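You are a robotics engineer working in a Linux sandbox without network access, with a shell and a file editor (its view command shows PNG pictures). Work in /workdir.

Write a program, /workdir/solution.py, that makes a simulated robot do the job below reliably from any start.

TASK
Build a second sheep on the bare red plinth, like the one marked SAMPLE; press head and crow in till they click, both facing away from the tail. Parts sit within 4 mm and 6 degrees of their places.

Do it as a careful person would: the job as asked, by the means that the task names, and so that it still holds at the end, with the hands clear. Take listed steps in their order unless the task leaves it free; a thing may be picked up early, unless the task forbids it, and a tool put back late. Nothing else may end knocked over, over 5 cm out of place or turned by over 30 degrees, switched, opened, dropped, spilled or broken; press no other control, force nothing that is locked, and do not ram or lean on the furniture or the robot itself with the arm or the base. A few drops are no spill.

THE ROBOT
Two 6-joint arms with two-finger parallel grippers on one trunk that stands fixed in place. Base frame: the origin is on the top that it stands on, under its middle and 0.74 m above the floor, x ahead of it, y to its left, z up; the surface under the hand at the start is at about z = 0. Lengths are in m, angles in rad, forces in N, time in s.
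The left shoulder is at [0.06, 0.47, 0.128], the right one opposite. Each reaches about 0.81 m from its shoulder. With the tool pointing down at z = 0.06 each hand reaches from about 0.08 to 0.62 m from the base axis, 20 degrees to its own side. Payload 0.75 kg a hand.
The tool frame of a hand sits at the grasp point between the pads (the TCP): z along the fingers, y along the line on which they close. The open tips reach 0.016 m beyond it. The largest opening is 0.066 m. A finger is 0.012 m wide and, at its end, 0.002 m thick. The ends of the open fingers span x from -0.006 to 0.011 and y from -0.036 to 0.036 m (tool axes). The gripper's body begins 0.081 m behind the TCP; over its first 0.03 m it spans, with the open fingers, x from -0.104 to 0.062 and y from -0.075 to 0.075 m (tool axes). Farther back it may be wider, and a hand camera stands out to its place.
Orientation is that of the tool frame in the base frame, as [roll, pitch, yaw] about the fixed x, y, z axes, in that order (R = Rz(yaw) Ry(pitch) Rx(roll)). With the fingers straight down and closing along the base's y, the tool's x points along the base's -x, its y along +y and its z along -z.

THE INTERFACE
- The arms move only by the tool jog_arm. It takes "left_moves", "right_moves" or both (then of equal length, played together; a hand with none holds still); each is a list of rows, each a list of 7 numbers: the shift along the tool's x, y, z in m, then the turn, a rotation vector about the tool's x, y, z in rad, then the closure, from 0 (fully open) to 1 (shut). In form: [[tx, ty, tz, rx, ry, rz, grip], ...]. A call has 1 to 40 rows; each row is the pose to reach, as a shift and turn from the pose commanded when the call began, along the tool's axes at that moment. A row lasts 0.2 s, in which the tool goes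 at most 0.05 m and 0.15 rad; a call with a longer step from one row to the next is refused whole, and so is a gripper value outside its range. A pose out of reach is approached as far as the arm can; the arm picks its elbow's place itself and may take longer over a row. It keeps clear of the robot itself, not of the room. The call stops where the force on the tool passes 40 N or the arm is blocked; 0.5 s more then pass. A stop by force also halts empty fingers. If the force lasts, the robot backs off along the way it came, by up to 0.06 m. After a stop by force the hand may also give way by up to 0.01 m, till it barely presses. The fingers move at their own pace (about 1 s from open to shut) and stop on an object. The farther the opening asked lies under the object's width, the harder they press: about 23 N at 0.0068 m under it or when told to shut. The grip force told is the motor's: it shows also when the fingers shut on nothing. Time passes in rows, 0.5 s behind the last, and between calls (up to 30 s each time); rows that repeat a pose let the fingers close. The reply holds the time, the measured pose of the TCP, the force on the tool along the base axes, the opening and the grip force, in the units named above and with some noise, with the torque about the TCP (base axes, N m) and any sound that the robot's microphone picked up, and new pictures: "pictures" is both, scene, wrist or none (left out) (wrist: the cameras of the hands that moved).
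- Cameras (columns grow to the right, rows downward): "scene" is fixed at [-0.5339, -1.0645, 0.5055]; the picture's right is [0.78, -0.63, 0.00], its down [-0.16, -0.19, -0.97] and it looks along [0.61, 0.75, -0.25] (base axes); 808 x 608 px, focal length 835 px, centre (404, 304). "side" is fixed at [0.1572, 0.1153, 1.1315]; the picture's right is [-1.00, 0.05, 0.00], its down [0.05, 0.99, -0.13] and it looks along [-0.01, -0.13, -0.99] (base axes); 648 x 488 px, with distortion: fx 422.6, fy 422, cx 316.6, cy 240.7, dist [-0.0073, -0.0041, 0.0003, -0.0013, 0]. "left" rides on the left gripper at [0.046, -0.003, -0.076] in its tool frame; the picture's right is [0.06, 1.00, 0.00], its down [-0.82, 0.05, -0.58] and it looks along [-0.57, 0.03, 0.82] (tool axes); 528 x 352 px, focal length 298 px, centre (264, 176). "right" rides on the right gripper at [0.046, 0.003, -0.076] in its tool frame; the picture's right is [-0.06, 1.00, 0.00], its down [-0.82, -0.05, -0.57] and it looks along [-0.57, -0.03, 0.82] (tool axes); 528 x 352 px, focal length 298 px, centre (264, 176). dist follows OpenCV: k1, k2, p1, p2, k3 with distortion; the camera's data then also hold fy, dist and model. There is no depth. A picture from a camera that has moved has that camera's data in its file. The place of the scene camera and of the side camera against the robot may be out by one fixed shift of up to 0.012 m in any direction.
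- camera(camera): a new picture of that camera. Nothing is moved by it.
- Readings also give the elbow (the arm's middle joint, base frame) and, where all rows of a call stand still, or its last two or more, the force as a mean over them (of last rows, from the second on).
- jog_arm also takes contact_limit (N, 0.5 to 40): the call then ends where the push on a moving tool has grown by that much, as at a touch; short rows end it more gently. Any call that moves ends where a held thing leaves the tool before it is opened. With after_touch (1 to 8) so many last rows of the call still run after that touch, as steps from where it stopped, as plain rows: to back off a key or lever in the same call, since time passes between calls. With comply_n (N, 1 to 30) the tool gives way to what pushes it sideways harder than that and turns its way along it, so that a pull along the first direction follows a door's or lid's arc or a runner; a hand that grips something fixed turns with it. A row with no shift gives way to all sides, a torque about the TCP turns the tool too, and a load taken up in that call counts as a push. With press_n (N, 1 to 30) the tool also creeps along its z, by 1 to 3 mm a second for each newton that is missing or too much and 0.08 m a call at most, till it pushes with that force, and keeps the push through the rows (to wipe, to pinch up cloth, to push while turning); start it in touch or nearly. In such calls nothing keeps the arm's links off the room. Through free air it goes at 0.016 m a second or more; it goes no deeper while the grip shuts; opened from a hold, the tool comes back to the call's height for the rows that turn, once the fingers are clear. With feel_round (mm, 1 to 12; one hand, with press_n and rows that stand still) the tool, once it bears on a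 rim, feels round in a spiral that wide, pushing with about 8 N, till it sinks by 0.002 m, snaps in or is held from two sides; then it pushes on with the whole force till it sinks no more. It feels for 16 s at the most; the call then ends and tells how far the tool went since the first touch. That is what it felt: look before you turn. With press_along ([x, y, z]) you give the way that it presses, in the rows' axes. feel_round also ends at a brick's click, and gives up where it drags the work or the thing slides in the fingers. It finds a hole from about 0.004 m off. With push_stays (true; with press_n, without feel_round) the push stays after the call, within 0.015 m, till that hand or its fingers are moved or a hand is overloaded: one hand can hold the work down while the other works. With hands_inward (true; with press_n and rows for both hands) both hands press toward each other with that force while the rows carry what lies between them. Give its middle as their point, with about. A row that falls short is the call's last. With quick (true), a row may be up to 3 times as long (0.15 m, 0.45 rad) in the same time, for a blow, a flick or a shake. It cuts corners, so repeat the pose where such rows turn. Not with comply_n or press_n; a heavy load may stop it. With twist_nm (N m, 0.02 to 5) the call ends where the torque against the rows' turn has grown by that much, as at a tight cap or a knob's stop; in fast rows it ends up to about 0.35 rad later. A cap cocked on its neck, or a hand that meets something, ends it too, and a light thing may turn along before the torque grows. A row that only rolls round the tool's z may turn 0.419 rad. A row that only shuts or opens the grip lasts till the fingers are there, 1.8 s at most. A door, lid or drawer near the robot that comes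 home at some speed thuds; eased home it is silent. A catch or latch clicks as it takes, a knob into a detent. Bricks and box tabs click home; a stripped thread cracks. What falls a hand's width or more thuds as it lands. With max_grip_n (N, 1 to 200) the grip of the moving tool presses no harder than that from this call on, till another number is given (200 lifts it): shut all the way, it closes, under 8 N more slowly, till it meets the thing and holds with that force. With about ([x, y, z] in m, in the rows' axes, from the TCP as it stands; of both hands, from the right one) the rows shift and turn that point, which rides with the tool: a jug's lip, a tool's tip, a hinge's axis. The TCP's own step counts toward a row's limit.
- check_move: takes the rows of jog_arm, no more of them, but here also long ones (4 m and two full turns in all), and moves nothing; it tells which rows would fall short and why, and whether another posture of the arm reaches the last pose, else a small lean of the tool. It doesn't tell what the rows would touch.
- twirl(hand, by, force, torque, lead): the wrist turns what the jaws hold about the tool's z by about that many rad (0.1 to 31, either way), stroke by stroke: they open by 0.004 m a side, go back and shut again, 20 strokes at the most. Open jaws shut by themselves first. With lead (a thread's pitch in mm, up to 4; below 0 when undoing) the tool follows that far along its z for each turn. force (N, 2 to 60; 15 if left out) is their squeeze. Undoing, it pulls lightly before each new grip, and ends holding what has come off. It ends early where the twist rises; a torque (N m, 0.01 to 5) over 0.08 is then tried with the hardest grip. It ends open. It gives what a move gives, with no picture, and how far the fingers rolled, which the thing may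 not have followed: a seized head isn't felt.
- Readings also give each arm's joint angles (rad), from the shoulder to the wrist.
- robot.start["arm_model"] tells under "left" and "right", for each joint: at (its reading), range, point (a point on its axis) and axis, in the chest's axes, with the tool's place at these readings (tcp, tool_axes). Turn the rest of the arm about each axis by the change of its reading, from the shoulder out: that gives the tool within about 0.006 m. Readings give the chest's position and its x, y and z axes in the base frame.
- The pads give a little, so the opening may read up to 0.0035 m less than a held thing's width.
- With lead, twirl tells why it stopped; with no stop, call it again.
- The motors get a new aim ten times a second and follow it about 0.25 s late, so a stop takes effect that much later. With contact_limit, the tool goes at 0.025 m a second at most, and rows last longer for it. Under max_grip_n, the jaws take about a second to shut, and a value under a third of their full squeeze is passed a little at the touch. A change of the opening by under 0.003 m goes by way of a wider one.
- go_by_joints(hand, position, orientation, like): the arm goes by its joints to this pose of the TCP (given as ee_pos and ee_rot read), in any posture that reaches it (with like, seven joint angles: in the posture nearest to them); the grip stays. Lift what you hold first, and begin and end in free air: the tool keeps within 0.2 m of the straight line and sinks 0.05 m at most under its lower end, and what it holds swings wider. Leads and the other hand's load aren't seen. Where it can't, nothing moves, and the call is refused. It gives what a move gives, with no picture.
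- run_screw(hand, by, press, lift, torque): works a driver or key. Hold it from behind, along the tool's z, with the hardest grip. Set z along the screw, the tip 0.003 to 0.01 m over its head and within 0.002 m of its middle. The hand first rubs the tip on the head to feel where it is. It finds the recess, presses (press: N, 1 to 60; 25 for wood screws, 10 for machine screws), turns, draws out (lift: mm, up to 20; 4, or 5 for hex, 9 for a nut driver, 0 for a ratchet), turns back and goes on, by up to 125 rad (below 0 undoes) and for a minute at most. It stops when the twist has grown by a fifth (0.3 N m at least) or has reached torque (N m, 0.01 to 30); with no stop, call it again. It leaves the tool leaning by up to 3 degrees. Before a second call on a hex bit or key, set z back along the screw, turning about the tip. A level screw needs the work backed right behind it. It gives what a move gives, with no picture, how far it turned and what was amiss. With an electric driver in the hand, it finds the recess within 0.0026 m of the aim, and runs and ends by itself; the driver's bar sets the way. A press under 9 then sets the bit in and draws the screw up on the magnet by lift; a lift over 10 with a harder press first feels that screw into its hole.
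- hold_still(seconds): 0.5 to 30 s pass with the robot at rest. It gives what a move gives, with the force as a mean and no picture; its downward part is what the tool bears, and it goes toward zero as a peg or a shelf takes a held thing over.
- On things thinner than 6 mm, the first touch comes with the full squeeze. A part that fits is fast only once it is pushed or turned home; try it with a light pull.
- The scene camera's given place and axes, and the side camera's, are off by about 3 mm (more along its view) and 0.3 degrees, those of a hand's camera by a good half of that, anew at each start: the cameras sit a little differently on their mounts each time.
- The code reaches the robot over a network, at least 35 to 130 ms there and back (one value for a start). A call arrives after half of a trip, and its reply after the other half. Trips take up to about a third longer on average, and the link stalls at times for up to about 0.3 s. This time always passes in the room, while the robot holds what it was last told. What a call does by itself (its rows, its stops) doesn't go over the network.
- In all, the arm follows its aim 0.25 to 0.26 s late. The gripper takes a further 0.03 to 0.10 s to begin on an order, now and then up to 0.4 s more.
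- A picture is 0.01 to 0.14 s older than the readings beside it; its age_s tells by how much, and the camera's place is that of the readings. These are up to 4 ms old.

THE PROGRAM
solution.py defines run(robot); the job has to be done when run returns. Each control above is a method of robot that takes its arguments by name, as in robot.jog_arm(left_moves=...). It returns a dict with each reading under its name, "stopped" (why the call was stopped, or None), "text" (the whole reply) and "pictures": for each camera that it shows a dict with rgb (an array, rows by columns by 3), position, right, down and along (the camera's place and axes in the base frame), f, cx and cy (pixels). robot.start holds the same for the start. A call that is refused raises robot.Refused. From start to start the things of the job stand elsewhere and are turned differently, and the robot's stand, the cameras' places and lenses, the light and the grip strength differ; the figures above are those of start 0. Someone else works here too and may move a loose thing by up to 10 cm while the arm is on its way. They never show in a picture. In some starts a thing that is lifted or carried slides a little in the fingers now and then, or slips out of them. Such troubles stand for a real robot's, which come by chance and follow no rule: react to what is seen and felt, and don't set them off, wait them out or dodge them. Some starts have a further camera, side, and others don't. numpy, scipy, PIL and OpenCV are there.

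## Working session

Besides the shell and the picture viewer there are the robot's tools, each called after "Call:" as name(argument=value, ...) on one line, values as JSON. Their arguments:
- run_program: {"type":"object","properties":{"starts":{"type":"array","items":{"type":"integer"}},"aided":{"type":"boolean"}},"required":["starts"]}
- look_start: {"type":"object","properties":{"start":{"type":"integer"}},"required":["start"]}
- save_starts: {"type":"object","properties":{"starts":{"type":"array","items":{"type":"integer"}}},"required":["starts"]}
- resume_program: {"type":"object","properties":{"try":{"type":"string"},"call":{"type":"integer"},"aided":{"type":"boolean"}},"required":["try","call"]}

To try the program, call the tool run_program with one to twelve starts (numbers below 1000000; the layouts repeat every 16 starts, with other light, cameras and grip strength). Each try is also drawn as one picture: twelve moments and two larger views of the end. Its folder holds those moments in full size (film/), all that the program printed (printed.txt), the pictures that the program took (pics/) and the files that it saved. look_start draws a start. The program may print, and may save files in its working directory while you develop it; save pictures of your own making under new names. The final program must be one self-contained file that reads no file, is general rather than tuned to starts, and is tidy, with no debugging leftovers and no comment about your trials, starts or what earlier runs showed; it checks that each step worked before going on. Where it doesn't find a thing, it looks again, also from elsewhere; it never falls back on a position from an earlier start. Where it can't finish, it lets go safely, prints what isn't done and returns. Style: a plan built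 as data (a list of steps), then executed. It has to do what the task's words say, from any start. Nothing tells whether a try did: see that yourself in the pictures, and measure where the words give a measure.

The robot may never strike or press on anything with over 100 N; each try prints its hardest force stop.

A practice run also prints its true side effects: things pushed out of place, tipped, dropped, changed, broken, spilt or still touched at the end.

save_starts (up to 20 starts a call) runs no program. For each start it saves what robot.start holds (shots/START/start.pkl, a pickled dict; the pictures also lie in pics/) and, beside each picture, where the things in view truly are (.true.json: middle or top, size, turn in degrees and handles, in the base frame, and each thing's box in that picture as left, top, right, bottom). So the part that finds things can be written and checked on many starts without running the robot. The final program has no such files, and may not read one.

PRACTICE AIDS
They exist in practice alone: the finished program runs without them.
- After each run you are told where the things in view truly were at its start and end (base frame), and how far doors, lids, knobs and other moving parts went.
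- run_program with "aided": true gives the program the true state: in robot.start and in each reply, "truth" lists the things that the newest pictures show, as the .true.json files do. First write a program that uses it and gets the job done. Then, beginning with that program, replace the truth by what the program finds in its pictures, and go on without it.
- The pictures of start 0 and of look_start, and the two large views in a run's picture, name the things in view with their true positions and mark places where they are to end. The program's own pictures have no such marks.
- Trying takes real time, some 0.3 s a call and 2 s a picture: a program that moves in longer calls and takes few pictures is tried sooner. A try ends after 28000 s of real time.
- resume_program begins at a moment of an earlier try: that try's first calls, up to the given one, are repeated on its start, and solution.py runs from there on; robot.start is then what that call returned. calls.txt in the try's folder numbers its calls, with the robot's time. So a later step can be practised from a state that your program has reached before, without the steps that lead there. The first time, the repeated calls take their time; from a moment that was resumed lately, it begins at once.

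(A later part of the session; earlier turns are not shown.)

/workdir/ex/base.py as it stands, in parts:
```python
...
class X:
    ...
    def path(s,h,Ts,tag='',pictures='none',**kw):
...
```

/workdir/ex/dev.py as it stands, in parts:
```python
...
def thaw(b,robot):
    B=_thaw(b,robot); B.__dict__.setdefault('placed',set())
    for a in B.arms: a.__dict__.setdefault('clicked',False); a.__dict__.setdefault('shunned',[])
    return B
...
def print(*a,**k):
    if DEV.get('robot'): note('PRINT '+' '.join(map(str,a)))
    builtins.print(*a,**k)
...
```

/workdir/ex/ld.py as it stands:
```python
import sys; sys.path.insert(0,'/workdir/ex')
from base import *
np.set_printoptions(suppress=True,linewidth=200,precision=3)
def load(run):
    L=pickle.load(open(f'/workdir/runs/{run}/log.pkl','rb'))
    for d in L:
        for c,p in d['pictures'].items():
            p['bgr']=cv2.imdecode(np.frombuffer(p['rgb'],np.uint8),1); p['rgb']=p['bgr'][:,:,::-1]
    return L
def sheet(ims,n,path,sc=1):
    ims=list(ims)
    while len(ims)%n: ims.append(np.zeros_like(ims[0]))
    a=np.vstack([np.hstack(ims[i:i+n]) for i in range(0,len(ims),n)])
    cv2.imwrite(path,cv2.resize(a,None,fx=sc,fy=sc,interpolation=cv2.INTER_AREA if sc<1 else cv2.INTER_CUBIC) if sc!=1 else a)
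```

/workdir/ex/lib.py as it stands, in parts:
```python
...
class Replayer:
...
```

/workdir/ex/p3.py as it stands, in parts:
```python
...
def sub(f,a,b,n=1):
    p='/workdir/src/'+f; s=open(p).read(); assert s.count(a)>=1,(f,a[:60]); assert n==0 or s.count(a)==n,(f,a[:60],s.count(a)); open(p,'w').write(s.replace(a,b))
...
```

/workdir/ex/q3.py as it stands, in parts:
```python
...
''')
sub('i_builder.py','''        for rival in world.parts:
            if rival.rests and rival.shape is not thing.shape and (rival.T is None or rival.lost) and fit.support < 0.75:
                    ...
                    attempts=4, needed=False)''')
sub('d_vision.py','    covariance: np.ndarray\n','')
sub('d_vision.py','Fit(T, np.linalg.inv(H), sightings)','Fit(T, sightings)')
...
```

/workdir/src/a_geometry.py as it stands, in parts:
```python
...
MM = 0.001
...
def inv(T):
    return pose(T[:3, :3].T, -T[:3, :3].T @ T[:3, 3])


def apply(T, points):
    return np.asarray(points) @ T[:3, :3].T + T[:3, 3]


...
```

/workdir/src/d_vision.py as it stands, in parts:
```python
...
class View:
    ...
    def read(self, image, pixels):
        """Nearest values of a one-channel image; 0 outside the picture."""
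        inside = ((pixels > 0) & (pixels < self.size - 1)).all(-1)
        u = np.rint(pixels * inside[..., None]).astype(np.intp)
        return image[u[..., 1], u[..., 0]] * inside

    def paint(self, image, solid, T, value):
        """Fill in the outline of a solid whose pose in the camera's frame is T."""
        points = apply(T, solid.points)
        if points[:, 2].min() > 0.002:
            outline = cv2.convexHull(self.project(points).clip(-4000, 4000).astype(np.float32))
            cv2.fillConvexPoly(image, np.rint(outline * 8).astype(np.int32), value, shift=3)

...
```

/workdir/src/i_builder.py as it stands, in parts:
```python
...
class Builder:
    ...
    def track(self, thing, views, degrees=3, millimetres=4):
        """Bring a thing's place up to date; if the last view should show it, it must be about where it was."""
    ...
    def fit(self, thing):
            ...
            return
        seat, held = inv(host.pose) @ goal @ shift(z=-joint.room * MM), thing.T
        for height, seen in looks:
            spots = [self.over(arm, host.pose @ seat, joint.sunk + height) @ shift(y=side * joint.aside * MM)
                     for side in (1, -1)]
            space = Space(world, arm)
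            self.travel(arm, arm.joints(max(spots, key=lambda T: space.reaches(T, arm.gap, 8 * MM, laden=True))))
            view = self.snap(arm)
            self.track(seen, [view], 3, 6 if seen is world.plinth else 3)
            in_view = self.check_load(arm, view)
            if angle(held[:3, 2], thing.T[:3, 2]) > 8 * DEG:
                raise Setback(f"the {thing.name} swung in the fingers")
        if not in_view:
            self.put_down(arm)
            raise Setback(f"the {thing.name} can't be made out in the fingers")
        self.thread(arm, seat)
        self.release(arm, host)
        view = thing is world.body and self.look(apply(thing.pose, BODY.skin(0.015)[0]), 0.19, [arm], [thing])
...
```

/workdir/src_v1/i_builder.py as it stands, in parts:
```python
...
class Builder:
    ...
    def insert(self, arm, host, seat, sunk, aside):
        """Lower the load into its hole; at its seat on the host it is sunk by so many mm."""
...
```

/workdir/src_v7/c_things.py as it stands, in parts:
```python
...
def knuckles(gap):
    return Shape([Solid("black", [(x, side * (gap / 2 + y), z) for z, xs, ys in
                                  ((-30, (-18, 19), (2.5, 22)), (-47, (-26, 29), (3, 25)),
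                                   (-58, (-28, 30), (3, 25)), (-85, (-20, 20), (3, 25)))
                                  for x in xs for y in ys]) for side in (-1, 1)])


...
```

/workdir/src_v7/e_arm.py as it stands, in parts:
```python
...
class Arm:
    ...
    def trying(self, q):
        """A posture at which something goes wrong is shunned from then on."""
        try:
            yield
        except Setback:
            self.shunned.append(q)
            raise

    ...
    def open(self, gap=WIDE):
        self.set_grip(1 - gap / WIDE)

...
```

View /workdir/v/a.png

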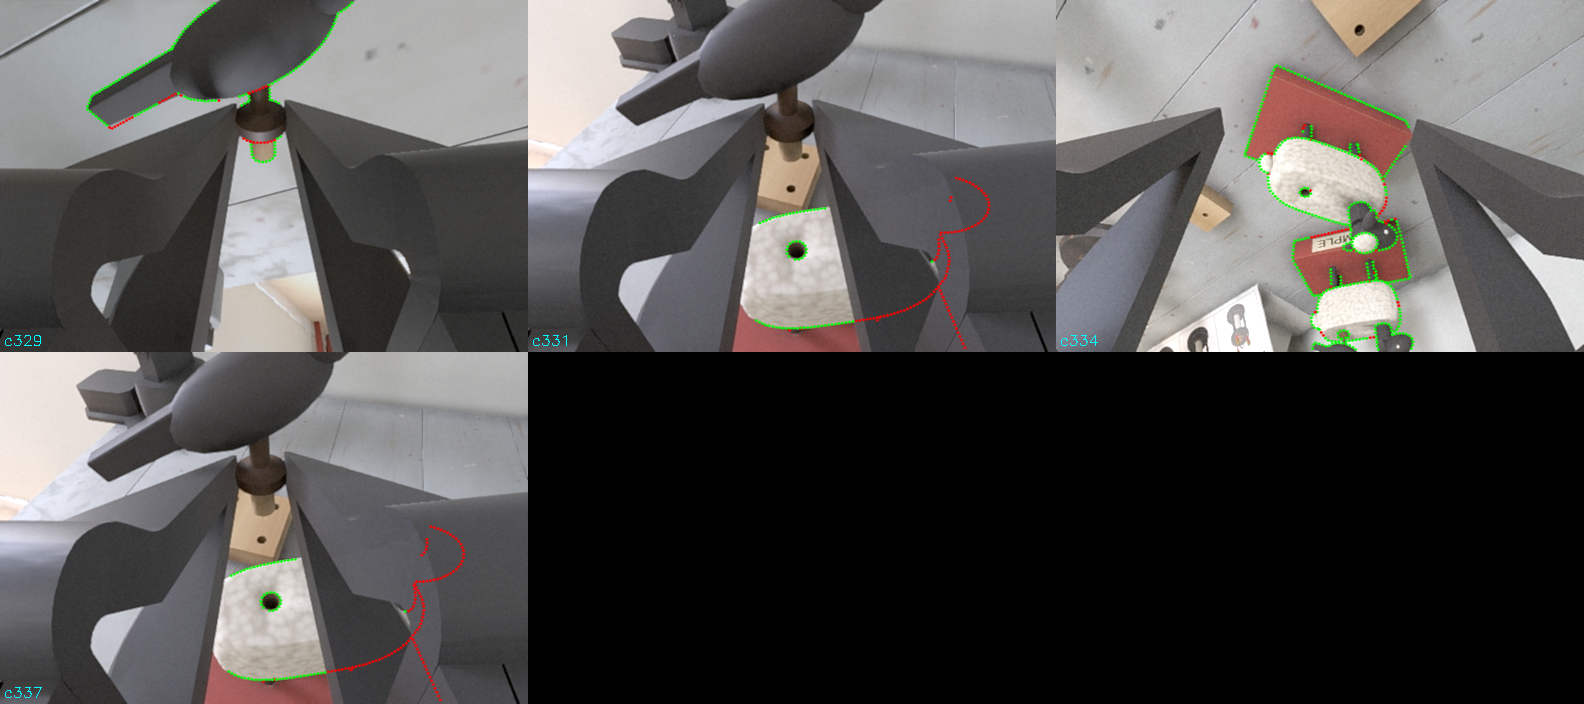

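```bash
cd /workdir/ex; export OMP_NUM_THREADS=1; cat > mnt.py <<'E'
from lib import *
import glob
exec(open('/workdir/ex/dev.py').read())
for run_ in sys.argv[1:]:
    R=DEV['robot']=Replayer(load(run_))
    C=pickle.load(open(f'/workdir/runs/{run_}/checks.pkl','rb')); B=thaw(C[max(C)][2],R)
    s=run_
    for arm in B.arms:
        d=[apply(inv(arm.mount),k.points)[:,2].min()/MM for g in (15,66) for k in knuckles(g).solids]
        s+=f' | {arm.hand} mount {np.round(arm.mount[:3,3]/MM,1)} nominal {np.round(arm.nominal_mount[:3,3]/MM,1)} sup {arm.mount_support:.2f} depth {np.round(d,1)}'
    print(s)
E
python mnt.py $(cd ../runs; ls -d 024_* 021_*)
```

```text
021_start38 | left mount [ 46.9  -4.1 -77. ] nominal [ 46.2  -3.7 -75.6] sup 0.89 depth [ 7.8  9.4  6.9 10.3] | right mount [ 46.5   4.6 -77.1] nominal [ 47.3   2.9 -75.3] sup 0.94 depth [ 9.2  7.7 10.1  6.8]
021_start56 | left mount [ 48.4  -3.4 -77.8] nominal [ 47.4  -2.4 -75.4] sup 0.82 depth [ 9.4 11.   8.5 11.9] | right mount [ 48.2   4.  -77.5] nominal [ 46.    3.9 -75.2] sup 0.77 depth [10.6  9.1 11.5  8.2]
021_start62 | left mount [ 46.   -3.1 -75.1] nominal [ 45.7  -2.6 -75.4] sup 0.75 depth [5.8 7.3 4.9 8.2] | right mount [ 48.5   1.2 -77.8] nominal [ 46.2   1.9 -75.2] sup 0.96 depth [10.8  9.4 11.7  8.5]
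021_start64 | left mount [ 46.3  -3.9 -75.1] nominal [ 46.   -3.3 -75.7] sup 0.78 depth [6.  7.5 5.1 8.4] | right mount [ 45.9   2.1 -76.5] nominal [ 46.6   2.1 -75.5] sup 0.83 depth [8.4 6.9 9.3 6. ]
021_start66 | left mount [ 48.9  -3.5 -76.8] nominal [ 47.3  -2.7 -75.8] sup 0.92 depth [ 8.9 10.4  8.  11.3] | right mount [ 45.6   4.6 -75.8] nominal [ 46.6   3.4 -75.3] sup 0.95 depth [7.7 6.2 8.6 5.3]
021_start67 | left mount [ 47.   -4.2 -76.1] nominal [ 45.6  -2.6 -75.8] sup 0.84 depth [7.3 8.8 6.4 9.7] | right mount [ 45.6   3.  -72.6] nominal [ 46.4   1.8 -75.3] sup 0.82 depth [5.1 3.6 6.  2.8]
021_start68 | left mount [ 45.7  -2.5 -75.8] nominal [ 46.5  -1.9 -75.7] sup 0.81 depth [6.1 7.7 5.2 8.6] | right mount [ 46.7   2.3 -73.8] nominal [ 46.1   2.5 -75.5] sup 0.87 depth [6.6 5.1 7.5 4.2]
021_start69 | left mount [ 47.9  -4.  -76.7] nominal [ 45.6  -2.5 -75.7] sup 0.85 depth [ 8.2  9.7  7.3 10.6] | right mount [ 45.4   1.8 -77.5] nominal [ 46.3   2.1 -75. ] sup 0.92 depth [8.9 7.4 9.8 6.5]
021_start70 | left mount [ 47.4  -2.9 -77.6] nominal [ 46.2  -1.7 -75.6] sup 0.96 depth [ 8.6 10.1  7.6 11. ] | right mount [ 45.    2.5 -74.4] nominal [ 45.5   2.7 -75.2] sup 0.97 depth [6.2 4.7 7.1 3.8]
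021_start71 | left mount [ 44.9  -3.6 -77.2] nominal [ 45.9  -3.3 -75.8] sup 0.83 depth [6.9 8.4 6.1 9.2] | right mount [ 44.4   3.4 -74.4] nominal [ 46.9   2.2 -75. ] sup 0.91 depth [5.8 4.3 6.7 3.4]
021_start72 | left mount [ 47.2  -1.7 -77.2] nominal [ 47.2  -2.2 -75.7] sup 0.75 depth [ 8.2  9.7  7.3 10.6] | right mount [ 47.2   2.5 -74.3] nominal [ 45.9   3.5 -75.1] sup 0.87 depth [7.3 5.8 8.2 4.9]
021_start73 | left mount [ 46.1  -2.6 -76.9] nominal [ 47.   -3.  -75.7] sup 0.83 depth [7.3 8.8 6.4 9.7] | right mount [ 46.4   2.5 -76.7] nominal [ 46.6   3.2 -75.2] sup 0.88 depth [8.8 7.3 9.7 6.4]
024_start74 | left mount [ 45.2  -1.9 -77.1] nominal [ 45.9  -3.  -75.4] sup 0.81 depth [7.  8.5 6.  9.4] | right mount [ 46.2   1.2 -75.8] nominal [ 46.7   1.9 -75.3] sup 0.84 depth [7.9 6.4 8.7 5.5]
024_start75 | left mount [ 47.3  -3.2 -75.6] nominal [ 46.4  -3.5 -75.9] sup 0.80 depth [7.  8.5 6.1 9.4] | right mount [ 45.3   4.  -76.4] nominal [ 47.2   2.7 -75.3] sup 0.97 depth [8.  6.5 8.9 5.6]
024_start76 | left mount [ 46.4  -2.8 -77. ] nominal [ 45.8  -3.4 -75.8] sup 0.91 depth [7.5 9.  6.6 9.8] | right mount [ 46.7   3.1 -76.2] nominal [ 47.    1.9 -75.6] sup 0.88 depth [8.7 7.2 9.5 6.3]
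024_start77 | left mount [ 45.4  -3.2 -73.5] nominal [ 45.8  -3.6 -75.8] sup 0.83 depth [4.2 5.7 3.3 6.6] | right mount [ 45.2   2.5 -74. ] nominal [ 46.9   2.  -75.5] sup 0.97 depth [6.  4.4 6.9 3.5]
024_start78 | left mount [ 47.5  -3.3 -76.5] nominal [ 46.   -2.5 -76.1] sup 0.74 depth [ 7.7  9.2  6.8 10.1] | right mount [ 47.    2.7 -76.8] nominal [ 46.3   2.2 -75.8] sup 0.95 depth [ 9.2  7.7 10.1  6.8]
024_start79 | left mount [ 48.9  -2.3 -77.5] nominal [ 45.8  -2.9 -75.8] sup 0.72 depth [ 9.4 10.9  8.5 11.7] | right mount [ 42.6   3.1 -72.6] nominal [ 46.7   1.9 -75.2] sup 0.89 depth [3.3 1.8 4.2 0.9]
024_start81 | left mount [ 45.9  -1.2 -76.2] nominal [ 46.   -2.8 -75.6] sup 0.94 depth [6.6 8.1 5.7 9.1] | right mount [ 46.2   2.5 -75.4] nominal [ 46.3   2.4 -75.8] sup 0.95 depth [7.6 6.  8.5 5.1]
024_start82 | left mount [ 47.2  -2.3 -77.3] nominal [ 47.2  -3.1 -75.5] sup 0.88 depth [ 8.3  9.7  7.4 10.6] | right mount [ 43.8   2.  -75.1] nominal [ 46.6   3.6 -75.5] sup 0.97 depth [5.9 4.5 6.8 3.6]
024_start83 | left mount [ 46.2  -1.8 -77.1] nominal [ 45.9  -2.4 -75.8] sup 0.73 depth [7.4 9.  6.4 9.9] | right mount [ 48.9   3.6 -76.5] nominal [ 46.1   2.3 -75.6] sup 0.89 depth [10.1  8.6 11.   7.7]
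024_start84 | left mount [ 46.4  -1.8 -76.6] nominal [ 46.2  -2.  -75.6] sup 0.84 depth [7.1 8.6 6.3 9.5] | right mount [ 45.3   3.3 -76.1] nominal [ 45.2   2.7 -75.2] sup 0.82 depth [7.7 6.2 8.5 5.3]
024_start85 | left mount [ 47.1  -2.8 -76.2] nominal [ 46.4  -3.5 -75.7] sup 0.89 depth [7.3 8.8 6.4 9.6] | right mount [ 46.2   3.4 -72.7] nominal [ 47.3   2.8 -75.3] sup 0.95 depth [5.5 4.  6.3 3.1]
024_start86 | left mount [ 46.3  -2.  -74.9] nominal [ 47.4  -2.6 -75.7] sup 0.90 depth [5.7 7.2 4.8 8.1] | right mount [ 48.2   2.7 -77.5] nominal [ 46.7   4.1 -75.2] sup 0.93 depth [10.5  9.  11.5  8.1]
```

```bash
cd /workdir; export OMP_NUM_THREADS=1; cp -r src src_v8; cat > /tmp/p.py <<'E'
import sys; sys.path.insert(0,'/workdir/ex')
from p3 import *
sub('d_vision.py','''        points = apply(T, solid.points)
        if points[:, 2].min() > 0.002:
''','''        points = apply(T, solid.points)
        points = points[points[:, 2] > 0.002]
        if len(points) > 2:
''')
sub('i_builder.py','''            self.track(seen, [view], 3, 6 if seen is world.plinth else 3)
''','''            with arm.trying(arm.q):
                self.track(seen, [view], 3, 6 if seen is world.plinth else 3)
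''')
E
cat ex/p3.py; python /tmp/p.py; ./mk.sh; cd ex; python rp.py 024_start79 329 331 6; cut -c1-170 ../runs/024_start75/trace.txt
```

```text
import re
def sub(f,a,b,n=1):
    p='/workdir/src/'+f; s=open(p).read(); assert s.count(a)>=1,(f,a[:60]); assert n==0 or s.count(a)==n,(f,a[:60],s.count(a)); open(p,'w').write(s.replace(a,b))
def between(f,a,b,new):
    p='/workdir/src/'+f; s=open(p).read(); i=s.index(a); j=s.index(b,i) if b else len(s); open(p,'w').write(s[:i]+new+s[j:])
2167 lines
c329 crow* s=0.77/145 m=0.79 [-0.   0.6  1.1] [ 0.  -0.2  0. ]
c331 plinth s=0.87/60 m=0.67 [ 0.1 -0.1 -0.6] [-1. -2.  2.]
c331 crow* s=0.54/92 m=0.51 [-0.5  0.3  0.6] [-0.   0.1 -0.3]
c331 crow* s=0.54/94 m=0.51 [-0.9  0.8  1.4] [-0.1  0.5 -0.6]
c331 crow* s=0.33/54 m=0.34 [ 2.4 -3.9 -6.1] [ 0.2 -3.4  2. ]
c331 crow* s=0.22/41 m=0.23 [-2.4  8.  14.1] [-2.5 -2.5  1.8]
c331 crow* s=0.44/71 m=0.45 [-47.3   0.1 -16.7] [ -1.6 -10.4   3.1]
c331 crow* s=0.36/57 m=0.33 [-23.9  -1.1 -23.5] [-0.4  0.3 -4.1]
c331 crow* s=0.19/24 m=0.17 [ 8.8 14.6 46.5] [ -3.2 -10.6  10.3]
c331 crow* s=0.40/70 m=0.41 [-25.7   4.4   8. ] [-0.2 -1.6 -3.5]
c0 --- 0 lift the arms (call 0)
c7 --- 1 find the things (call 7)
c9 search rack s=0.89/135 m=0.81 at [276. 246.  14.] tilt 0
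c9 search crow s=0.80/59 m=0.83 at [388. 139.   9.] tilt 85
c11 search plinth s=0.91/63 m=0.77 at [187. 102.  20.] tilt 0
c11 search body s=0.90/90 m=0.73 at [459. 252.  30.] tilt 0
c11 search head s=0.83/46 m=0.79 at [300.  13.  10.] tilt 67
c13 search sample s=0.88/154 m=0.84 at [596.  68.  97.] tilt 0
c13 search block s=0.74/80 m=0.67 at [ 311. -116.   12.] tilt 0
c22 search lantern s=0.88/69 m=0.88 at [ 306. -349.  114.] tilt 0
c22 --- 2 lay the head ready (call 22)
c24 search block s=0.58/64 m=0.62 at [ 303. -119.   12.] tilt 0
c26 search head s=0.89/174 m=0.90 at [293.  11.  12.] tilt 67
c26 grip head 2.5s left cost 4.51 w22/31 at [-1. -3.  8.] slope 90 tilt 23
c26 grip head 3.9s left cost 2.91 w22/31 at [-2. -2. 11.] slope 60 tilt 13
c30 head s=0.91/286 m=0.93 [-0.5  0.1 -0.3] [-0.1 -2.3  0.2]
c37 head s=0.91/160 m=0.91 [ 1.6  3.9 -1.7] [-3.6  2.   0.4]
c40 grasped head gap 20.4
c42 head* s=0.41/66 m=0.20 [-0.2 -0.7 -1.4] [-0.3  1.5 -0.6]
c42 head* s=0.89/140 m=0.87 [ 0.8  2.2 -1.6] [-3.2  1.6  0.2]
c42 head* s=0.91/143 m=0.90 [ 0.9  2.3 -1.5] [-3.3  1.6  0.3]
c42 head* s=0.24/26 m=0.25 [ 4.9 -5.3 -7.9] [ 1.5  6.4 15.9]
c42 head* s=0.13/19 m=0.13 [-28.5   4.6 -15.2] [-10.8 -20.8   7.8]
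c42 head* s=0.49/73 m=0.32 [  0.    2.1 -37.5] [-3.1  1.4  0.3]
c42 head* s=0.34/56 m=0.31 [-2.9  0.3 -3.4] [ 3.9  4.2 -7.4]
c42 head* s=0.23/33 m=0.09 [  0.9  -7.6 -40.7] [ 3.1 -1.5  2.6]
c44 head* s=0.90/142 m=0.90 [-0.1 -0.  -0. ] [-0.5  0.4  0.2]
c50 lower goal -6 got -0.6 F[ 1. -4. 11.]
c54 --- 3 lay the head ready (call 54)
c56 search block -
c58 search head s=0.88/174 m=0.86 at [321.  15.  13.] tilt 67
c58 grip head 2.9s left cost 1.92 w22/36 at [-1. -1.  9.] slope 70 tilt 11
c58 --- 4 lay the crow ready (call 58)
c62 search rack s=0.64/51 m=0.70 at [272. 243.  14.] tilt 0
c62 search body s=0.61/65 m=0.73 at [457. 246.  30.] tilt 0
c62 search crow s=0.82/199 m=0.79 at [387. 129.   9.] tilt 87
c62 grip crow 1.1s left cost 3.09 w16/25 at [-0. -3.  3.] slope 70 tilt 20
c62 grip crow 1.1s left cost 0.66 w16/30 at [ 0. -1.  2.] slope 90 tilt 3
c65 crow s=0.84/339 m=0.83 [-0.3  0.  -0.2] [ 0.1  0.1 -0.3]
c70 crow s=0.85/113 m=0.82 [-0.3  0.1  0.3] [0.1 0.1 0. ]
c72 grasped crow gap 14.7
c74 crow* s=0.89/79 m=0.84 [ 0.4 -0.3  0.8] [-0.  -0.1  0.2]
c76 crow* s=0.90/80 m=0.84 [ 0.1 -0.   0.1] [-0.   0.1  0. ]
c84 lower goal -6 got -2.6 F[-1.  1. 11.]
c88 --- 5 lay the crow ready (call 88)
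c92 search body -
c92 search crow s=0.87/211 m=0.86 at [395.  89.   8.] tilt 88
c92 grip crow 1.6s right cost 3.37 w16/25 at [ 1. -3.  5.] slope 65 tilt 25
c92 grip crow 1.0s left cost 0.73 w16/30 at [ 0. -1.  2.] slope 90 tilt 2
c95 crow s=0.87/353 m=0.87 [ 0.1 -0.1 -0. ] [ 0.  -0.8 -0.2]
c100 crow s=0.87/116 m=0.88 [0.1 0.  0.1] [0.5 0.2 0.1]
c102 grasped crow gap 14.7
c104 crow* s=0.88/78 m=0.82 [ 0.4 -0.3  0.7] [-0.  -0.2  0.1]
c106 crow* s=0.88/80 m=0.82 [ 0.1 -0.   0.2] [-0.   0.1  0. ]
c113 lower goal -6 got -2.4 F[ 2. -3. 15.]
c117 --- 6 lay the crow ready (call 117)
c121 search crow s=0.86/208 m=0.86 at [370. 113.   9.] tilt 87
c121 grip crow 1.3s left cost 3.37 w16/25 at [-0. -3.  3.] slope 70 tilt 20
c121 grip crow 1.1s left cost 0.65 w16/30 at [ 0. -1.  2.] slope 90 tilt 3
c124 crow s=0.86/348 m=0.86 [-0.7 -0.1 -0.4] [ 0.3 -0.6 -0.1]
c128 crow s=0.89/118 m=0.84 [-0.2  0.2  0.2] [0.3 0.3 0.2]
c130 grasped crow gap 14.7
c132 crow* s=0.89/82 m=0.84 [ 0.2 -0.9  0.8] [ 0.  -0.2  0.2]
c134 crow* s=0.89/82 m=0.85 [ 0. -0.  0.] [-0.  0.  0.]
c141 lower goal -6 got -2.4 F[-0. -0. 11.]
c145 --- 7 lay the crow ready (call 145)
c149 search body s=0.61/51 m=0.50 at [456. 248.  30.] tilt 0
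c149 search crow s=0.85/206 m=0.84 at [395.  89.   8.] tilt 88
c149 grip crow 1.7s right cost 3.30 w16/25 at [ 1. -3.  5.] slope 65 tilt 26
c149 grip crow 0.9s left cost 0.73 w16/30 at [ 0. -1.  2.] slope 90 tilt 2
c152 crow s=0.85/347 m=0.84 [0.2 0.  0.1] [ 0.1 -0.8 -0.2]
c157 crow s=0.87/117 m=0.87 [0.2 0.1 0.1] [0.1 0.4 0.2]
c159 grasped crow gap 14.7
c161 crow* s=0.89/78 m=0.84 [ 1.  -0.4  0.6] [-0.1  0.2  0.2]
c163 crow* s=0.89/78 m=0.84 [-0.  -0.   0.1] [-0.   0.1  0. ]
c170 lower goal -6 got -2.6 F[ 1. -2. 14.]
c174 --- 8 put leg 1 in place (call 174)
c174 grip leg 0.4s left cost 0.61 w10/24 at [ 0.  0. 68.] slope 0 tilt 0
c177 rack s=0.87/263 m=0.92 [0.  0.2 0.5] [-1.5 -0.4 -0. ]
c181 leg s=0.83/45 m=0.83 [-0.  -0.1 -0. ] [0.4 0.6 0.1]
c183 grasped leg gap 8.7
c185 leg* s=0.78/21 m=0.78 [-0.2 -0.1 -0. ] [ 0.1 -0.4  0.2]
c187 plinth s=0.93/128 m=0.73 [-0.1  0.1  0.4] [ 0.4 -1.9  0.6]
c187 leg* s=0.85/35 m=0.85 [-0.4  0.3 -0.1] [-0.4 -0.5  0.1]
c189 plinth s=0.94/116 m=0.75 [-0.1  0.  -0.1] [-0.6  0.3  0.2]
c189 leg* s=0.83/30 m=0.83 [ 0.2  0.1 -0. ] [-0.1  0.2 -0.1]
c198 lower goal 14 got 13.6 F[ 1. -2.  5.]
c206 lower goal -1 got 0.4 F[ 2. -1. 16.]
c211 plinth s=0.93/163 m=0.74 [0.  0.1 0.1] [ 0.3 -0.3  0.2]
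c211 leg s=0.75/27 m=0.75 [0.  0.  0.3] [ 0.2 -0.1 -0.1]
c211 sits leg [0. 0. 0.][0. 0. 0.] home=True
c211 --- 9 put leg 2 in place (call 211)
c211 grip leg 0.4s left cost 0.61 w10/24 at [ 0.  0. 68.] slope 0 tilt 0
c214 rack s=0.89/203 m=0.81 [ 0.1  0.2 -0. ] [-0.6  0.3 -0. ]
c219 leg s=0.83/45 m=0.83 [-0.1 -0.1  0.1] [ 0.3 -0.4 -0.3]
c221 grasped leg gap 8.7
c223 leg* s=0.83/30 m=0.83 [-0.2  0.2  0. ] [-0.2 -0.2 -0. ]
c225 plinth s=0.92/162 m=0.74 [ 0.1  0.1 -0.2] [-0.   0.7 -0.2]
c225 leg* s=0.83/39 m=0.83 [-0.1  0.1 -0. ] [-0.1 -0.2  0. ]
c227 plinth s=0.88/127 m=0.77 [0.  0.1 0. ] [-0.2  0.2  0.4]
c227 leg* s=0.87/40 m=0.87 [ 0.  -0.1  0. ] [ 0.1  0.  -0.1]
c235 lower goal 14 got 12.9 F[ 1. -1.  6.]
c243 lower goal -1 got -0.3 F[ 3. -3. 15.]
c248 plinth s=0.88/144 m=0.66 [-0.  -0.   0.1] [ 0.  -0.2  0. ]
c248 leg s=0.75/27 m=0.75 [ 0.  -0.1  0. ] [ 0.1 -0.1  0. ]
c248 sits leg [0. 0. 0.][0. 0. 0.] home=True
c248 --- 10 put leg 3 in place (call 248)
c248 grip leg 0.5s left cost 0.58 w10/24 at [ 0.  0. 68.] slope 0 tilt 0
c251 rack s=0.95/220 m=0.90 [ 0.   0.1 -0. ] [-0.8  0.   0.6]
c255 leg s=0.78/39 m=0.78 [-0.  -0.1  0. ] [ 0.5 -0.  -0.1]
c257 grasped leg gap 8.7
c259 leg* s=0.83/29 m=0.83 [ 0.3 -0.4 -0. ] [0.5 0.3 0.3]
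c261 plinth s=0.89/131 m=0.57 [-0.1 -0.   0.2] [ 0.9 -0.9 -0.1]
c261 leg* s=0.84/32 m=0.84 [-0.4  0.   0. ] [-0.  -0.6  0.1]
c263 plinth s=0.87/153 m=0.52 [ 0.1  0.1 -0.1] [-1.   0.9  0.7]
c263 leg* s=0.84/31 m=0.84 [ 0.  0. -0.] [-0.   0.  -0.1]
c272 lower goal 14 got 14.3 F[ 2. -1.  6.]
c280 lower goal -1 got -0.0 F[ 2. -4. 13.]
c285 plinth s=0.91/194 m=0.46 [-0. -0. -0.] [ 0.3 -0.3 -0.3]
c285 leg s=0.69/25 m=0.69 [ 0.  -0.3 -0.1] [ 0.1 -0.  -0. ]
c285 sits leg [0. 0. 0.][0. 0. 0.] home=True
c285 --- 11 put leg 4 in place (call 285)
c285 grip leg 0.6s left cost 0.59 w10/24 at [ 0.  0. 68.] slope 0 tilt 0
c288 rack s=0.93/147 m=0.78 [0.1 0.  0. ] [0.  0.4 0.3]
c293 leg s=0.83/45 m=0.83 [-0.1  0.   0. ] [ 0.  -0.4 -0.2]
c295 grasped leg gap 8.7
c297 leg* s=0.82/28 m=0.82 [ 0.2 -0.4 -0. ] [ 0.7  0.2 -0. ]
c299 plinth s=0.92/140 m=0.57 [ 0.  -0.1  0.1] [ 0.5  0.1 -0.8]
c299 leg* s=0.80/34 m=0.80 [-0.3 -0.  -0. ] [ 0.  -0.4  0.4]
c301 plinth s=0.86/145 m=0.52 [ 0.  -0.  -0.2] [-0.6  0.4  0.9]
c301 leg* s=0.87/39 m=0.87 [-0.1  0.  -0. ] [-0.  -0.1 -0.4]
c310 lower goal 14 got 14.4 F[ 2. -1.  5.]
c318 lower goal -1 got -0.3 F[ 2. -6. 14.]
c323 plinth s=0.88/160 m=0.10 [-0.   0.   0.1] [-0.  -0.5 -0.1]
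c323 leg s=0.76/28 m=0.76 [ 0.2 -0.1 -0.1] [ 0.  -0.  -0.1]
c323 sits leg [0. 0. 0.][0. 0. 0.] home=True
c323 --- 12 put the body in place (call 323)
c323 grip body 0.1s left cost 0.63 w57/66 at [ 0.  0. 35.] slope 0 tilt 0
c326 body s=0.87/170 m=0.89 [-0.2  0.  -1.7] [-2.1 -2.7 -0.2]
c331 body s=0.82/156 m=0.92 [ 0.   0.1 -0.2] [ 1.2 -0.3  0.1]
c333 grasped body gap 54.9
c335 body* s=0.80/145 m=0.92 [ 0.   0.2 -0.4] [-0.2 -0.6  0.2]
c337 plinth s=0.92/85 m=0.33 [ 0.  -0.   0.1] [ 0.6 -0.1 -0.2]
c337 body* s=0.71/119 m=0.91 [-0.2 -0.2  0.2] [ 0.5 -0.1 -0.6]
c337 body* s=0.70/118 m=0.88 [-0.3 -0.2  0.2] [ 0.5 -0.1 -0.7]
c337 body* s=0.16/18 m=0.00 [-1.1 74.  -4. ] [-32.9  -0.9  14.5]
c337 body* s=0.18/31 m=0.16 [10.  -4.3  1. ] [-5.   9.4  5.3]
c337 body* s=0.17/22 m=0.00 [ 6.7 37.9 10.8] [-27.1   0.9  14.6]
c337 body* s=0.14/21 m=0.00 [ -6.8 -52.3   6.7] [15.7 -3.3 14.6]
c337 body* s=0.24/40 m=0.00 [ -3.2 -22.7  -7.2] [ 8.7 -0.8 -4.3]
c337 body* s=0.13/20 m=0.01 [-22.5   9.4  13.1] [-12.7 -11.9  -8.6]
c346 lower goal 9 got 8.7 F[ 1. -2.  4.]
c352 lower goal -1 got -0.1 F[ 1. -2. 11.]
c358 plinth s=0.90/101 m=0.00 [-0. -0. -0.] [-0. -0.  0.]
c358 body s=0.92/183 m=0.85 [ 0.1 -0.2 -0.1] [-0.3  0.1  1.4]
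c358 sits body [0. 0. 0.][0. 0. 0.] home=True
c358 --- 13 put the head in place (call 358)
c360 search block s=0.56/57 m=0.54 at [ 301. -118.   12.] tilt 0
c362 search head s=0.84/162 m=0.86 at [321.  16.  12.] tilt 67
c362 grip head 2.3s left cost 1.45 w22/36 at [-1. -1.  9.] slope 70 tilt 12
c365 head s=0.89/287 m=0.89 [-0.1  0.1 -0. ] [-0.2 -0.8  0.1]
c369 head s=0.90/172 m=0.88 [-0.   0.1 -0.2] [-0.2 -0.2 -0.5]
c371 grasped head gap 20.4
c373 head* s=0.90/149 m=0.89 [ 0.5  1.3 -0.8] [-0.1 -0.1 -0.3]
c375 plinth s=0.91/96 m=0.71 [0.1 0.  0.1] [-2.2 -1.5  0.9]
c375 head* s=0.87/138 m=0.86 [-0.1 -0.1  0.1] [0.1 0.2 0. ]
c377 body s=0.86/62 m=0.76 [ 0.  -0.1 -0.3] [-0.2 -0.7  0.8]
c377 head* s=0.85/138 m=0.82 [-0.  -0.  -0.1] [ 0.  0. -0.]
c389 lower goal 8 got 6.9 F[-1. -1.  7.]
c391 lower goal 5.5 got 6.0 F[ 1. -2.  9.]
c396 body s=0.87/103 m=0.25 [0.1 0.  0.9] [ 0.9 -0.  -0.2]
c396 head s=0.92/93 m=0.91 [ 0.3 -1.2 -0.8] [-1.  -0.4  1. ]
c396 sits head [-1.  -0.4  6.5][ 0.3 -1.2 -1.3] home=False
c396 --- 14 press the head home (call 396)
c398 body s=0.82/36 m=0.00 [ 0.   0.  -0.4] [-2.7  1.  -0.8]
c398 head s=0.90/114 m=0.89 [0.3 0.6 0.7] [ 0.3  0.4 -0.5]
c398 sits head [-0.7 -0.   6. ][ 0.6 -0.6 -0.6] home=False
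c408 heard: snap
c410 --- 15 put the crow in place (call 410)
c414 search crow s=0.82/190 m=0.84 at [369. 114.   8.] tilt 87
c414 grip crow 0.9s left cost 2.38 w16/25 at [-0. -3.  3.] slope 75 tilt 17
c417 crow s=0.81/305 m=0.81 [0.1 0.  0.1] [ 0.3 -0.1  0.5]
c422 crow s=0.81/198 m=0.79 [-0.1  0.1  0.1] [ 0.3  0.8 -0.9]
c424 grasped crow gap 14.7
c426 crow* s=0.85/187 m=0.84 [-0.5 -0.5  0.1] [ 0.2 -0.2  0.2]
c429 plinth s=0.80/52 m=0.67 [ 0.   0.  -0.2] [-1.4 -0.2  0.3]
c429 crow* s=0.85/186 m=0.82 [0.3 0.1 2.5] [-0.   0.2 -0. ]
c431 body s=0.91/138 m=0.76 [-0.  -0.2  0.2] [ 0.3 -1.1  1.5]
c431 crow* s=0.86/182 m=0.83 [-0.1  0.1  0.3] [ 0.  0. -0.]
c442 lower goal 8 got 6.5 F[-1. -3.  4.]
c442 lower goal 6 got 6.5 F[-1. -3.  4.]
c447 body s=0.87/214 m=0.00 [ 0.  -0.1 -0. ] [ 0.1 -0.8  0.3]
c447 crow s=0.90/139 m=0.90 [-0.2 -0.5 -9.2] [ 0.1  0.5 -0.1]
c447 sits crow [0.1 0.5 1.4][-0.2 -0.5 -9.3] home=False
c447 --- 16 turn the crow away from the tail (call 447)
c450 body s=0.92/207 m=0.00 [ 0.1  0.3 -0.4] [-1.4  1.9 -2.3]
c455 crow s=0.81/100 m=0.81 [0.4 0.9 0.5] [-0.  -0.7  0.2]
c457 grasped crow gap 16.2
c460 crow* s=0.81/75 m=0.80 [-0.3  0.9  0.6] [-0.6 -0.1  0.6]
c463 lower goal 6 got 6.3 F[  5. -11.   3.]
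c468 body s=0.94/210 m=0.00 [-0.  -0.  -0.9] [-0.2 -0.3  0.4]
c468 crow s=0.80/64 m=0.78 [-0.1  0.2  0.9] [ 0.3  0.1 -0.7]
c468 sits crow [0.3 0.1 0.8][-0.1  0.2  1.2] home=False
c468 --- 17 press the crow home (call 468)
c470 body s=0.88/171 m=0.00 [-0.  -0.1  0. ] [-0.1 -0.2 -0.2]
c470 crow s=0.77/100 m=0.78 [-0.2 -0.1  0. ] [-0.3 -0.1  0.7]
c470 sits crow [-0.   0.   1.6][-0.3  0.1  1.3] home=False
c475 heard: snap
c477 --- 18 clear the hands (call 477)
c479 PRINT The second sheep is built.
c479 --- 19 end (call 479)
c481 VERDICT l[30 13 60] l[ 31 -12 60] l[-32 12 60] l[-31 -13 60] b[ 5 -1 115]y0t0 h[-45 0 162]y-1t1 c[ 29 0 162]y1t0Traceback (most recent call last):
  File "<string>", line 40, in f
  File "<string>", line 1608, in snap
  File "<string>", line 835, in snap
KeyError: 'right'
```

```bash
cd /workdir/ex; export OMP_NUM_THREADS=1; sed -n 1,80p lib.py; cat dev.py | head -120
```

```text
import sys,glob,pickle,time; sys.path.insert(0,'/workdir/ex')
from ld import load, sheet
exec(''.join(open(f).read() for f in sorted(glob.glob('/workdir/src/*.py'))))
def rpose(d,h): return pose(Rotation.from_euler('xyz',d[h+'_ee_rot']).as_matrix(),d[h+'_ee_pos'])
def history(L,h='left'):
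    cmd=None; out=[]
    for i,d in enumerate(L):
        kw=d['kw']
        if d['call']=='go_by_joints' and kw['hand']==h: cmd=pose(Rotation.from_euler('xyz',kw['orientation']).as_matrix(),kw['position'])
        elif d['call']=='jog_arm' and h+'_moves' in kw:
            r=np.array(kw[h+'_moves'][-1]); cmd=nudge(cmd,np.r_[r[3:6],r[:3]])
            if d['stopped']: cmd=rpose(d,h)
        else: continue
        out.append((i,joints_for(h,cmd),joints_for(h,rpose(d,h)),d))
    return out
def draw(view,items,sc=1,crop=None,gam=.7,reach=3):
    im=(255*np.clip(view.rgb*.6,0,1)**gam).astype(np.uint8)[:,:,::-1]; im=cv2.resize(im,None,fx=sc,fy=sc,interpolation=cv2.INTER_CUBIC); U=[]
    for sh,T in items:
        e=contour(sh,T,view)
        if not len(e.points): continue
        o,w=find_edges(view,e,reach); U.append(e.pixels)
        for u,a,b in zip(e.pixels,o,w): cv2.circle(im,tuple(np.rint(((u+.5)*sc-.5)*8).astype(int)),6,(0,255,0) if b>.3 and abs(a)<1.3 else (0,0,255),-1,cv2.LINE_AA,3)
    if crop:
        U=np.vstack(U) if U else np.array([[264,176]]); c=(U.min(0)+U.max(0))/2; x,y=np.clip((c-crop/2).astype(int),0,view.size-crop)*sc; im=im[y:y+crop*sc,x:x+crop*sc]
    return np.ascontiguousarray(im)
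class Fake:
    def __init__(s,L): s.start=L[0]; s.cur=None
    def camera(s,camera): return s.cur
def replay(run,fit=True):
    """arms and a generator of views of a log"""
    L=load(run); r=Fake(L); arms={h:Arm(r,h) for h in('left','right')}
    def gen():
        for d in L[1:]:
            if d['call']!='camera':
                if 'time' in d:
                    for a in arms.values(): a.read(d)
                continue
            h=d['kw']['camera']; a=arms[h]; r.cur=d; v=a.snap(); v.d=d
            if a.grey is None: a.grey=v.grey
            if fit and a.mount_support<.7 and v.gap>60: a.fit_mount(v)
            a.mask_fingers(v); yield v
    return L,arms,gen()
NAMES={'plinth':'red drilled plinth','body':'woolly sheep body','head':'black sheep head','crow':'wooden crow','sample':'finished sample sheep','lantern':'black candle lantern'}
def truths(L):
    T={}
    for d in L:
        for t in d.get('truth') or []: T[t['name']]=t
    return T
class Replayer:
    class Refused(Exception): pass
    def __init__(s,L): s.L=L; s.start=s.last=L[0]; s.i=0; s.note=None; s.arms=[]
    def save(s): pass
    log=property(lambda s: range(s.i+1))
    def camera(s,camera):
        while True:
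            s.i+=1
            if s.i>=len(s.L): raise SystemExit('log ends')
            d=s.L[s.i]
            if d['call']=='camera': return d
            s.last=d
            for a in s.arms: a.read(d)
    def __getattr__(s,name):
        def f(**kw):
            if s.i+1>=len(s.L): raise SystemExit('log ends')
            if s.L[s.i+1]['call']!='camera': s.i+=1; s.last=s.L[s.i]
            return s.last
        return f
_ai=Arm.__init__
def _ai2(self,robot,hand):
    _ai(self,robot,hand)
    if isinstance(robot,Replayer): robot.arms.append(self)
Arm.__init__=_ai2
import pickle,time,io,os,traceback,builtins
class Rec:
    def __init__(s,robot):
        s._r=robot; s.Refused=robot.Refused; s.start=robot.start; s.log=[]; s.note=None; s.add('start',{},robot.start)
    def add(s,name,kw,r):
        d={k:v for k,v in r.items() if k not in('pictures','arm_model')}
        d['pictures']={c:{k:(cv2.imencode('.png',v[:,:,::-1])[1].tobytes() if k=='rgb' else v) for k,v in p.items()} for c,p in (r.get('pictures') or {}).items()}
        d['call']=name; d['kw']=kw; d['note']=s.note; s.log.append(d)
    def __getattr__(s,name):
        def f(**kw):
            r=getattr(s._r,name)(**kw); s.add(name,kw,r)
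            for l in r['text'].split('\n'):
                if l.startswith('heard'): note(l)
            return r
        return f
    def save(s): pickle.dump(s.log,open('log.pkl','wb'))
def freeze(obj,robot):
    G={id(v):k for k,v in globals().items() if isinstance(v,(type,Shape)) and getattr(v,'__module__',None)==Shape.__module__}
    G[id(robot)]='ROBOT'; f=io.BytesIO()
    class P(pickle.Pickler):
        def persistent_id(s,o):
            if isinstance(o,np.ndarray) and o.size>100000: return 'NONE'
            if isinstance(o,bytes) and len(o)>20000: return 'NONE'
            return G.get(id(o))
    P(f).dump(obj); return f.getvalue()
def thaw(b,robot):
    B=_thaw(b,robot); B.__dict__.setdefault('placed',set())
    for a in B.arms: a.__dict__.setdefault('clicked',False); a.__dict__.setdefault('shunned',[])
    return B
def _thaw(b,robot):
    class U(pickle.Unpickler):
        def persistent_load(s,k): return None if k=='NONE' else robot if k=='ROBOT' else globals()[k]
    return U(io.BytesIO(b)).load()
TRACE=[]; DEV={}
def note(t): TRACE.append(f"c{len(DEV['robot'].log)-1} {t}")
def fmt(T): return f"{(T[:3,3]/MM).round(1)}{np.degrees(rotvec(T[:3,:3])).round(1)}"
def wrap_(owner,name,after):
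    g=owner[name] if isinstance(owner,dict) else getattr(owner,name)
    def f(*a,**k):
        t=time.process_time(); r=g(*a,**k); DEV['dt']=time.process_time()-t; after(r,*a,**k); return r
    owner.__setitem__(name,f) if isinstance(owner,dict) else setattr(owner,name,f)
def _refit(f,W,thing,views,*a,starts=1,**k):
    if starts>1:
        d=between(thing.pose,f.sightings[-1].view.T@f.sightings[-1].T)
        note(f"{thing.name}{'*' if isinstance(thing.on,Arm) else ''} s={f.support:.2f}/{f.matched():.0f} m={f.share(thing.mark):.2f} {np.degrees(d[:3]).round(1)} {(d[3:]/MM).round(1)}")
wrap_(World,'refit',_refit)
wrap_(World,'search',lambda f,W,t,views,*a,**k: note(f"search {t.name} "+(f"s={f.support:.2f}/{f.matched():.0f} m={f.share(t.mark):.2f} at {(apply(f.T,t.shape.middle)/MM).round()} tilt {np.degrees(angle(f.T[:3,2],UP)):.0f}" if f else '-')) if f or a or k else None)
wrap_(Builder,'examine',lambda r,B,t,view: note(f"sits {t.name} {fmt(t.misfit)} home={t.home}"))
wrap_(Builder,'lower',lambda r,B,arm,T,goal,push=0: note(f"lower goal {goal} got {r:.1f} F{arm.force.round()}"))
wrap_(Builder,'grasp',lambda r,B,arm,t,g,*a: note(f"grasped {t.name} gap {arm.gap:.1f}"))
wrap_(globals(),'best_grip',lambda r,W,t,*a: note(f"grip {t.name} {DEV['dt']:.1f}s "+(f"{r[1].hand} cost {r[0]:.2f} w{r[2].width}/{r[2].opening} at {(apply(r[2].T,PAD)/MM).round()} slope {np.degrees(angle(-r[2].T[:3,2],UP)):.0f} tilt {np.degrees(angle(-(t.pose@r[2].T)[:3,2],UP)):.0f}" if r[1] else 'NONE')))
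def print(*a,**k):
    if DEV.get('robot'): note('PRINT '+' '.join(map(str,a)))
    builtins.print(*a,**k)
def wrap(a): return (a+np.pi)%(2*np.pi)-np.pi
def verdict(robot):
    T={}
    for cam in ('scene','left'):
        for t in robot.camera(camera=cam).get('truth') or []: T[t['name'],tuple(t['centre'])]=t
    if not T: return
    g=lambda n:[t for k,t in T.items() if k[0]==n]; B=g('woolly sheep body')[0]; P=g('red drilled plinth')[0]; out=[]
    F=inv(pose(rz(B['yaw']*DEG),(*P['centre'][:2],0)))
    for n in ('black dowel leg','woolly sheep body','black sheep head','wooden crow'):
        for t in g(n): out.append(f"{n.split()[-1][0]}{(apply(F,t['centre'])/MM).round().astype(int)}"+('' if 'leg' in n else f"y{np.degrees(wrap((t['yaw']-(P if t is B else B)['yaw'])*DEG)):.0f}t{t['tilt']}"))
    note('VERDICT '+re.sub(' +',' ',' '.join(out)))
def run(robot):
    robot=DEV['robot']=Rec(robot); t0=time.time(); np.set_printoptions(suppress=True,linewidth=150); C={}; calls=0
    try:
        if RESUME:
            calls,kind,b=pickle.load(open(f'/workdir/runs/{RESUME[0]}/checks.pkl','rb'))[RESUME[1]]; B=thaw(b,robot)
            for a in B.arms: a.reply=robot.start
        else: B=Builder(robot)
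        def mark(text):
            C[len(C)]=(calls+len(robot.log)-1,text,freeze(B,robot)); note(f'--- {len(C)-1} {text} (call {calls+len(robot.log)-1})')
        def marked(text,f):
            def g():
                mark(text)
                if STOP and STOP in text: raise SystemExit
                f()
            return g
        rec=Builder.recover
        def recover(B): mark('recover'); rec(B)
        if RESUME and kind=='recover': rec(B)
        Builder.recover=recover
        execute(B,[replace(s,act=marked(s.text,s.act)) for s in plan_for(B)]); mark('end')
    except SystemExit: pass
    except Exception as e:
        TRACE.append(traceback.format_exc()); print('FAILED',repr(e)[:200])
    finally:
        try: verdict(robot)
        except Exception as e: TRACE.append('no verdict '+repr(e))
        robot.save(); pickle.dump(C,open('checks.pkl','wb')); open('trace.txt','w').write('\n'.join(TRACE)+'\n'); builtins.print('wall',round(time.time()-t0))
```

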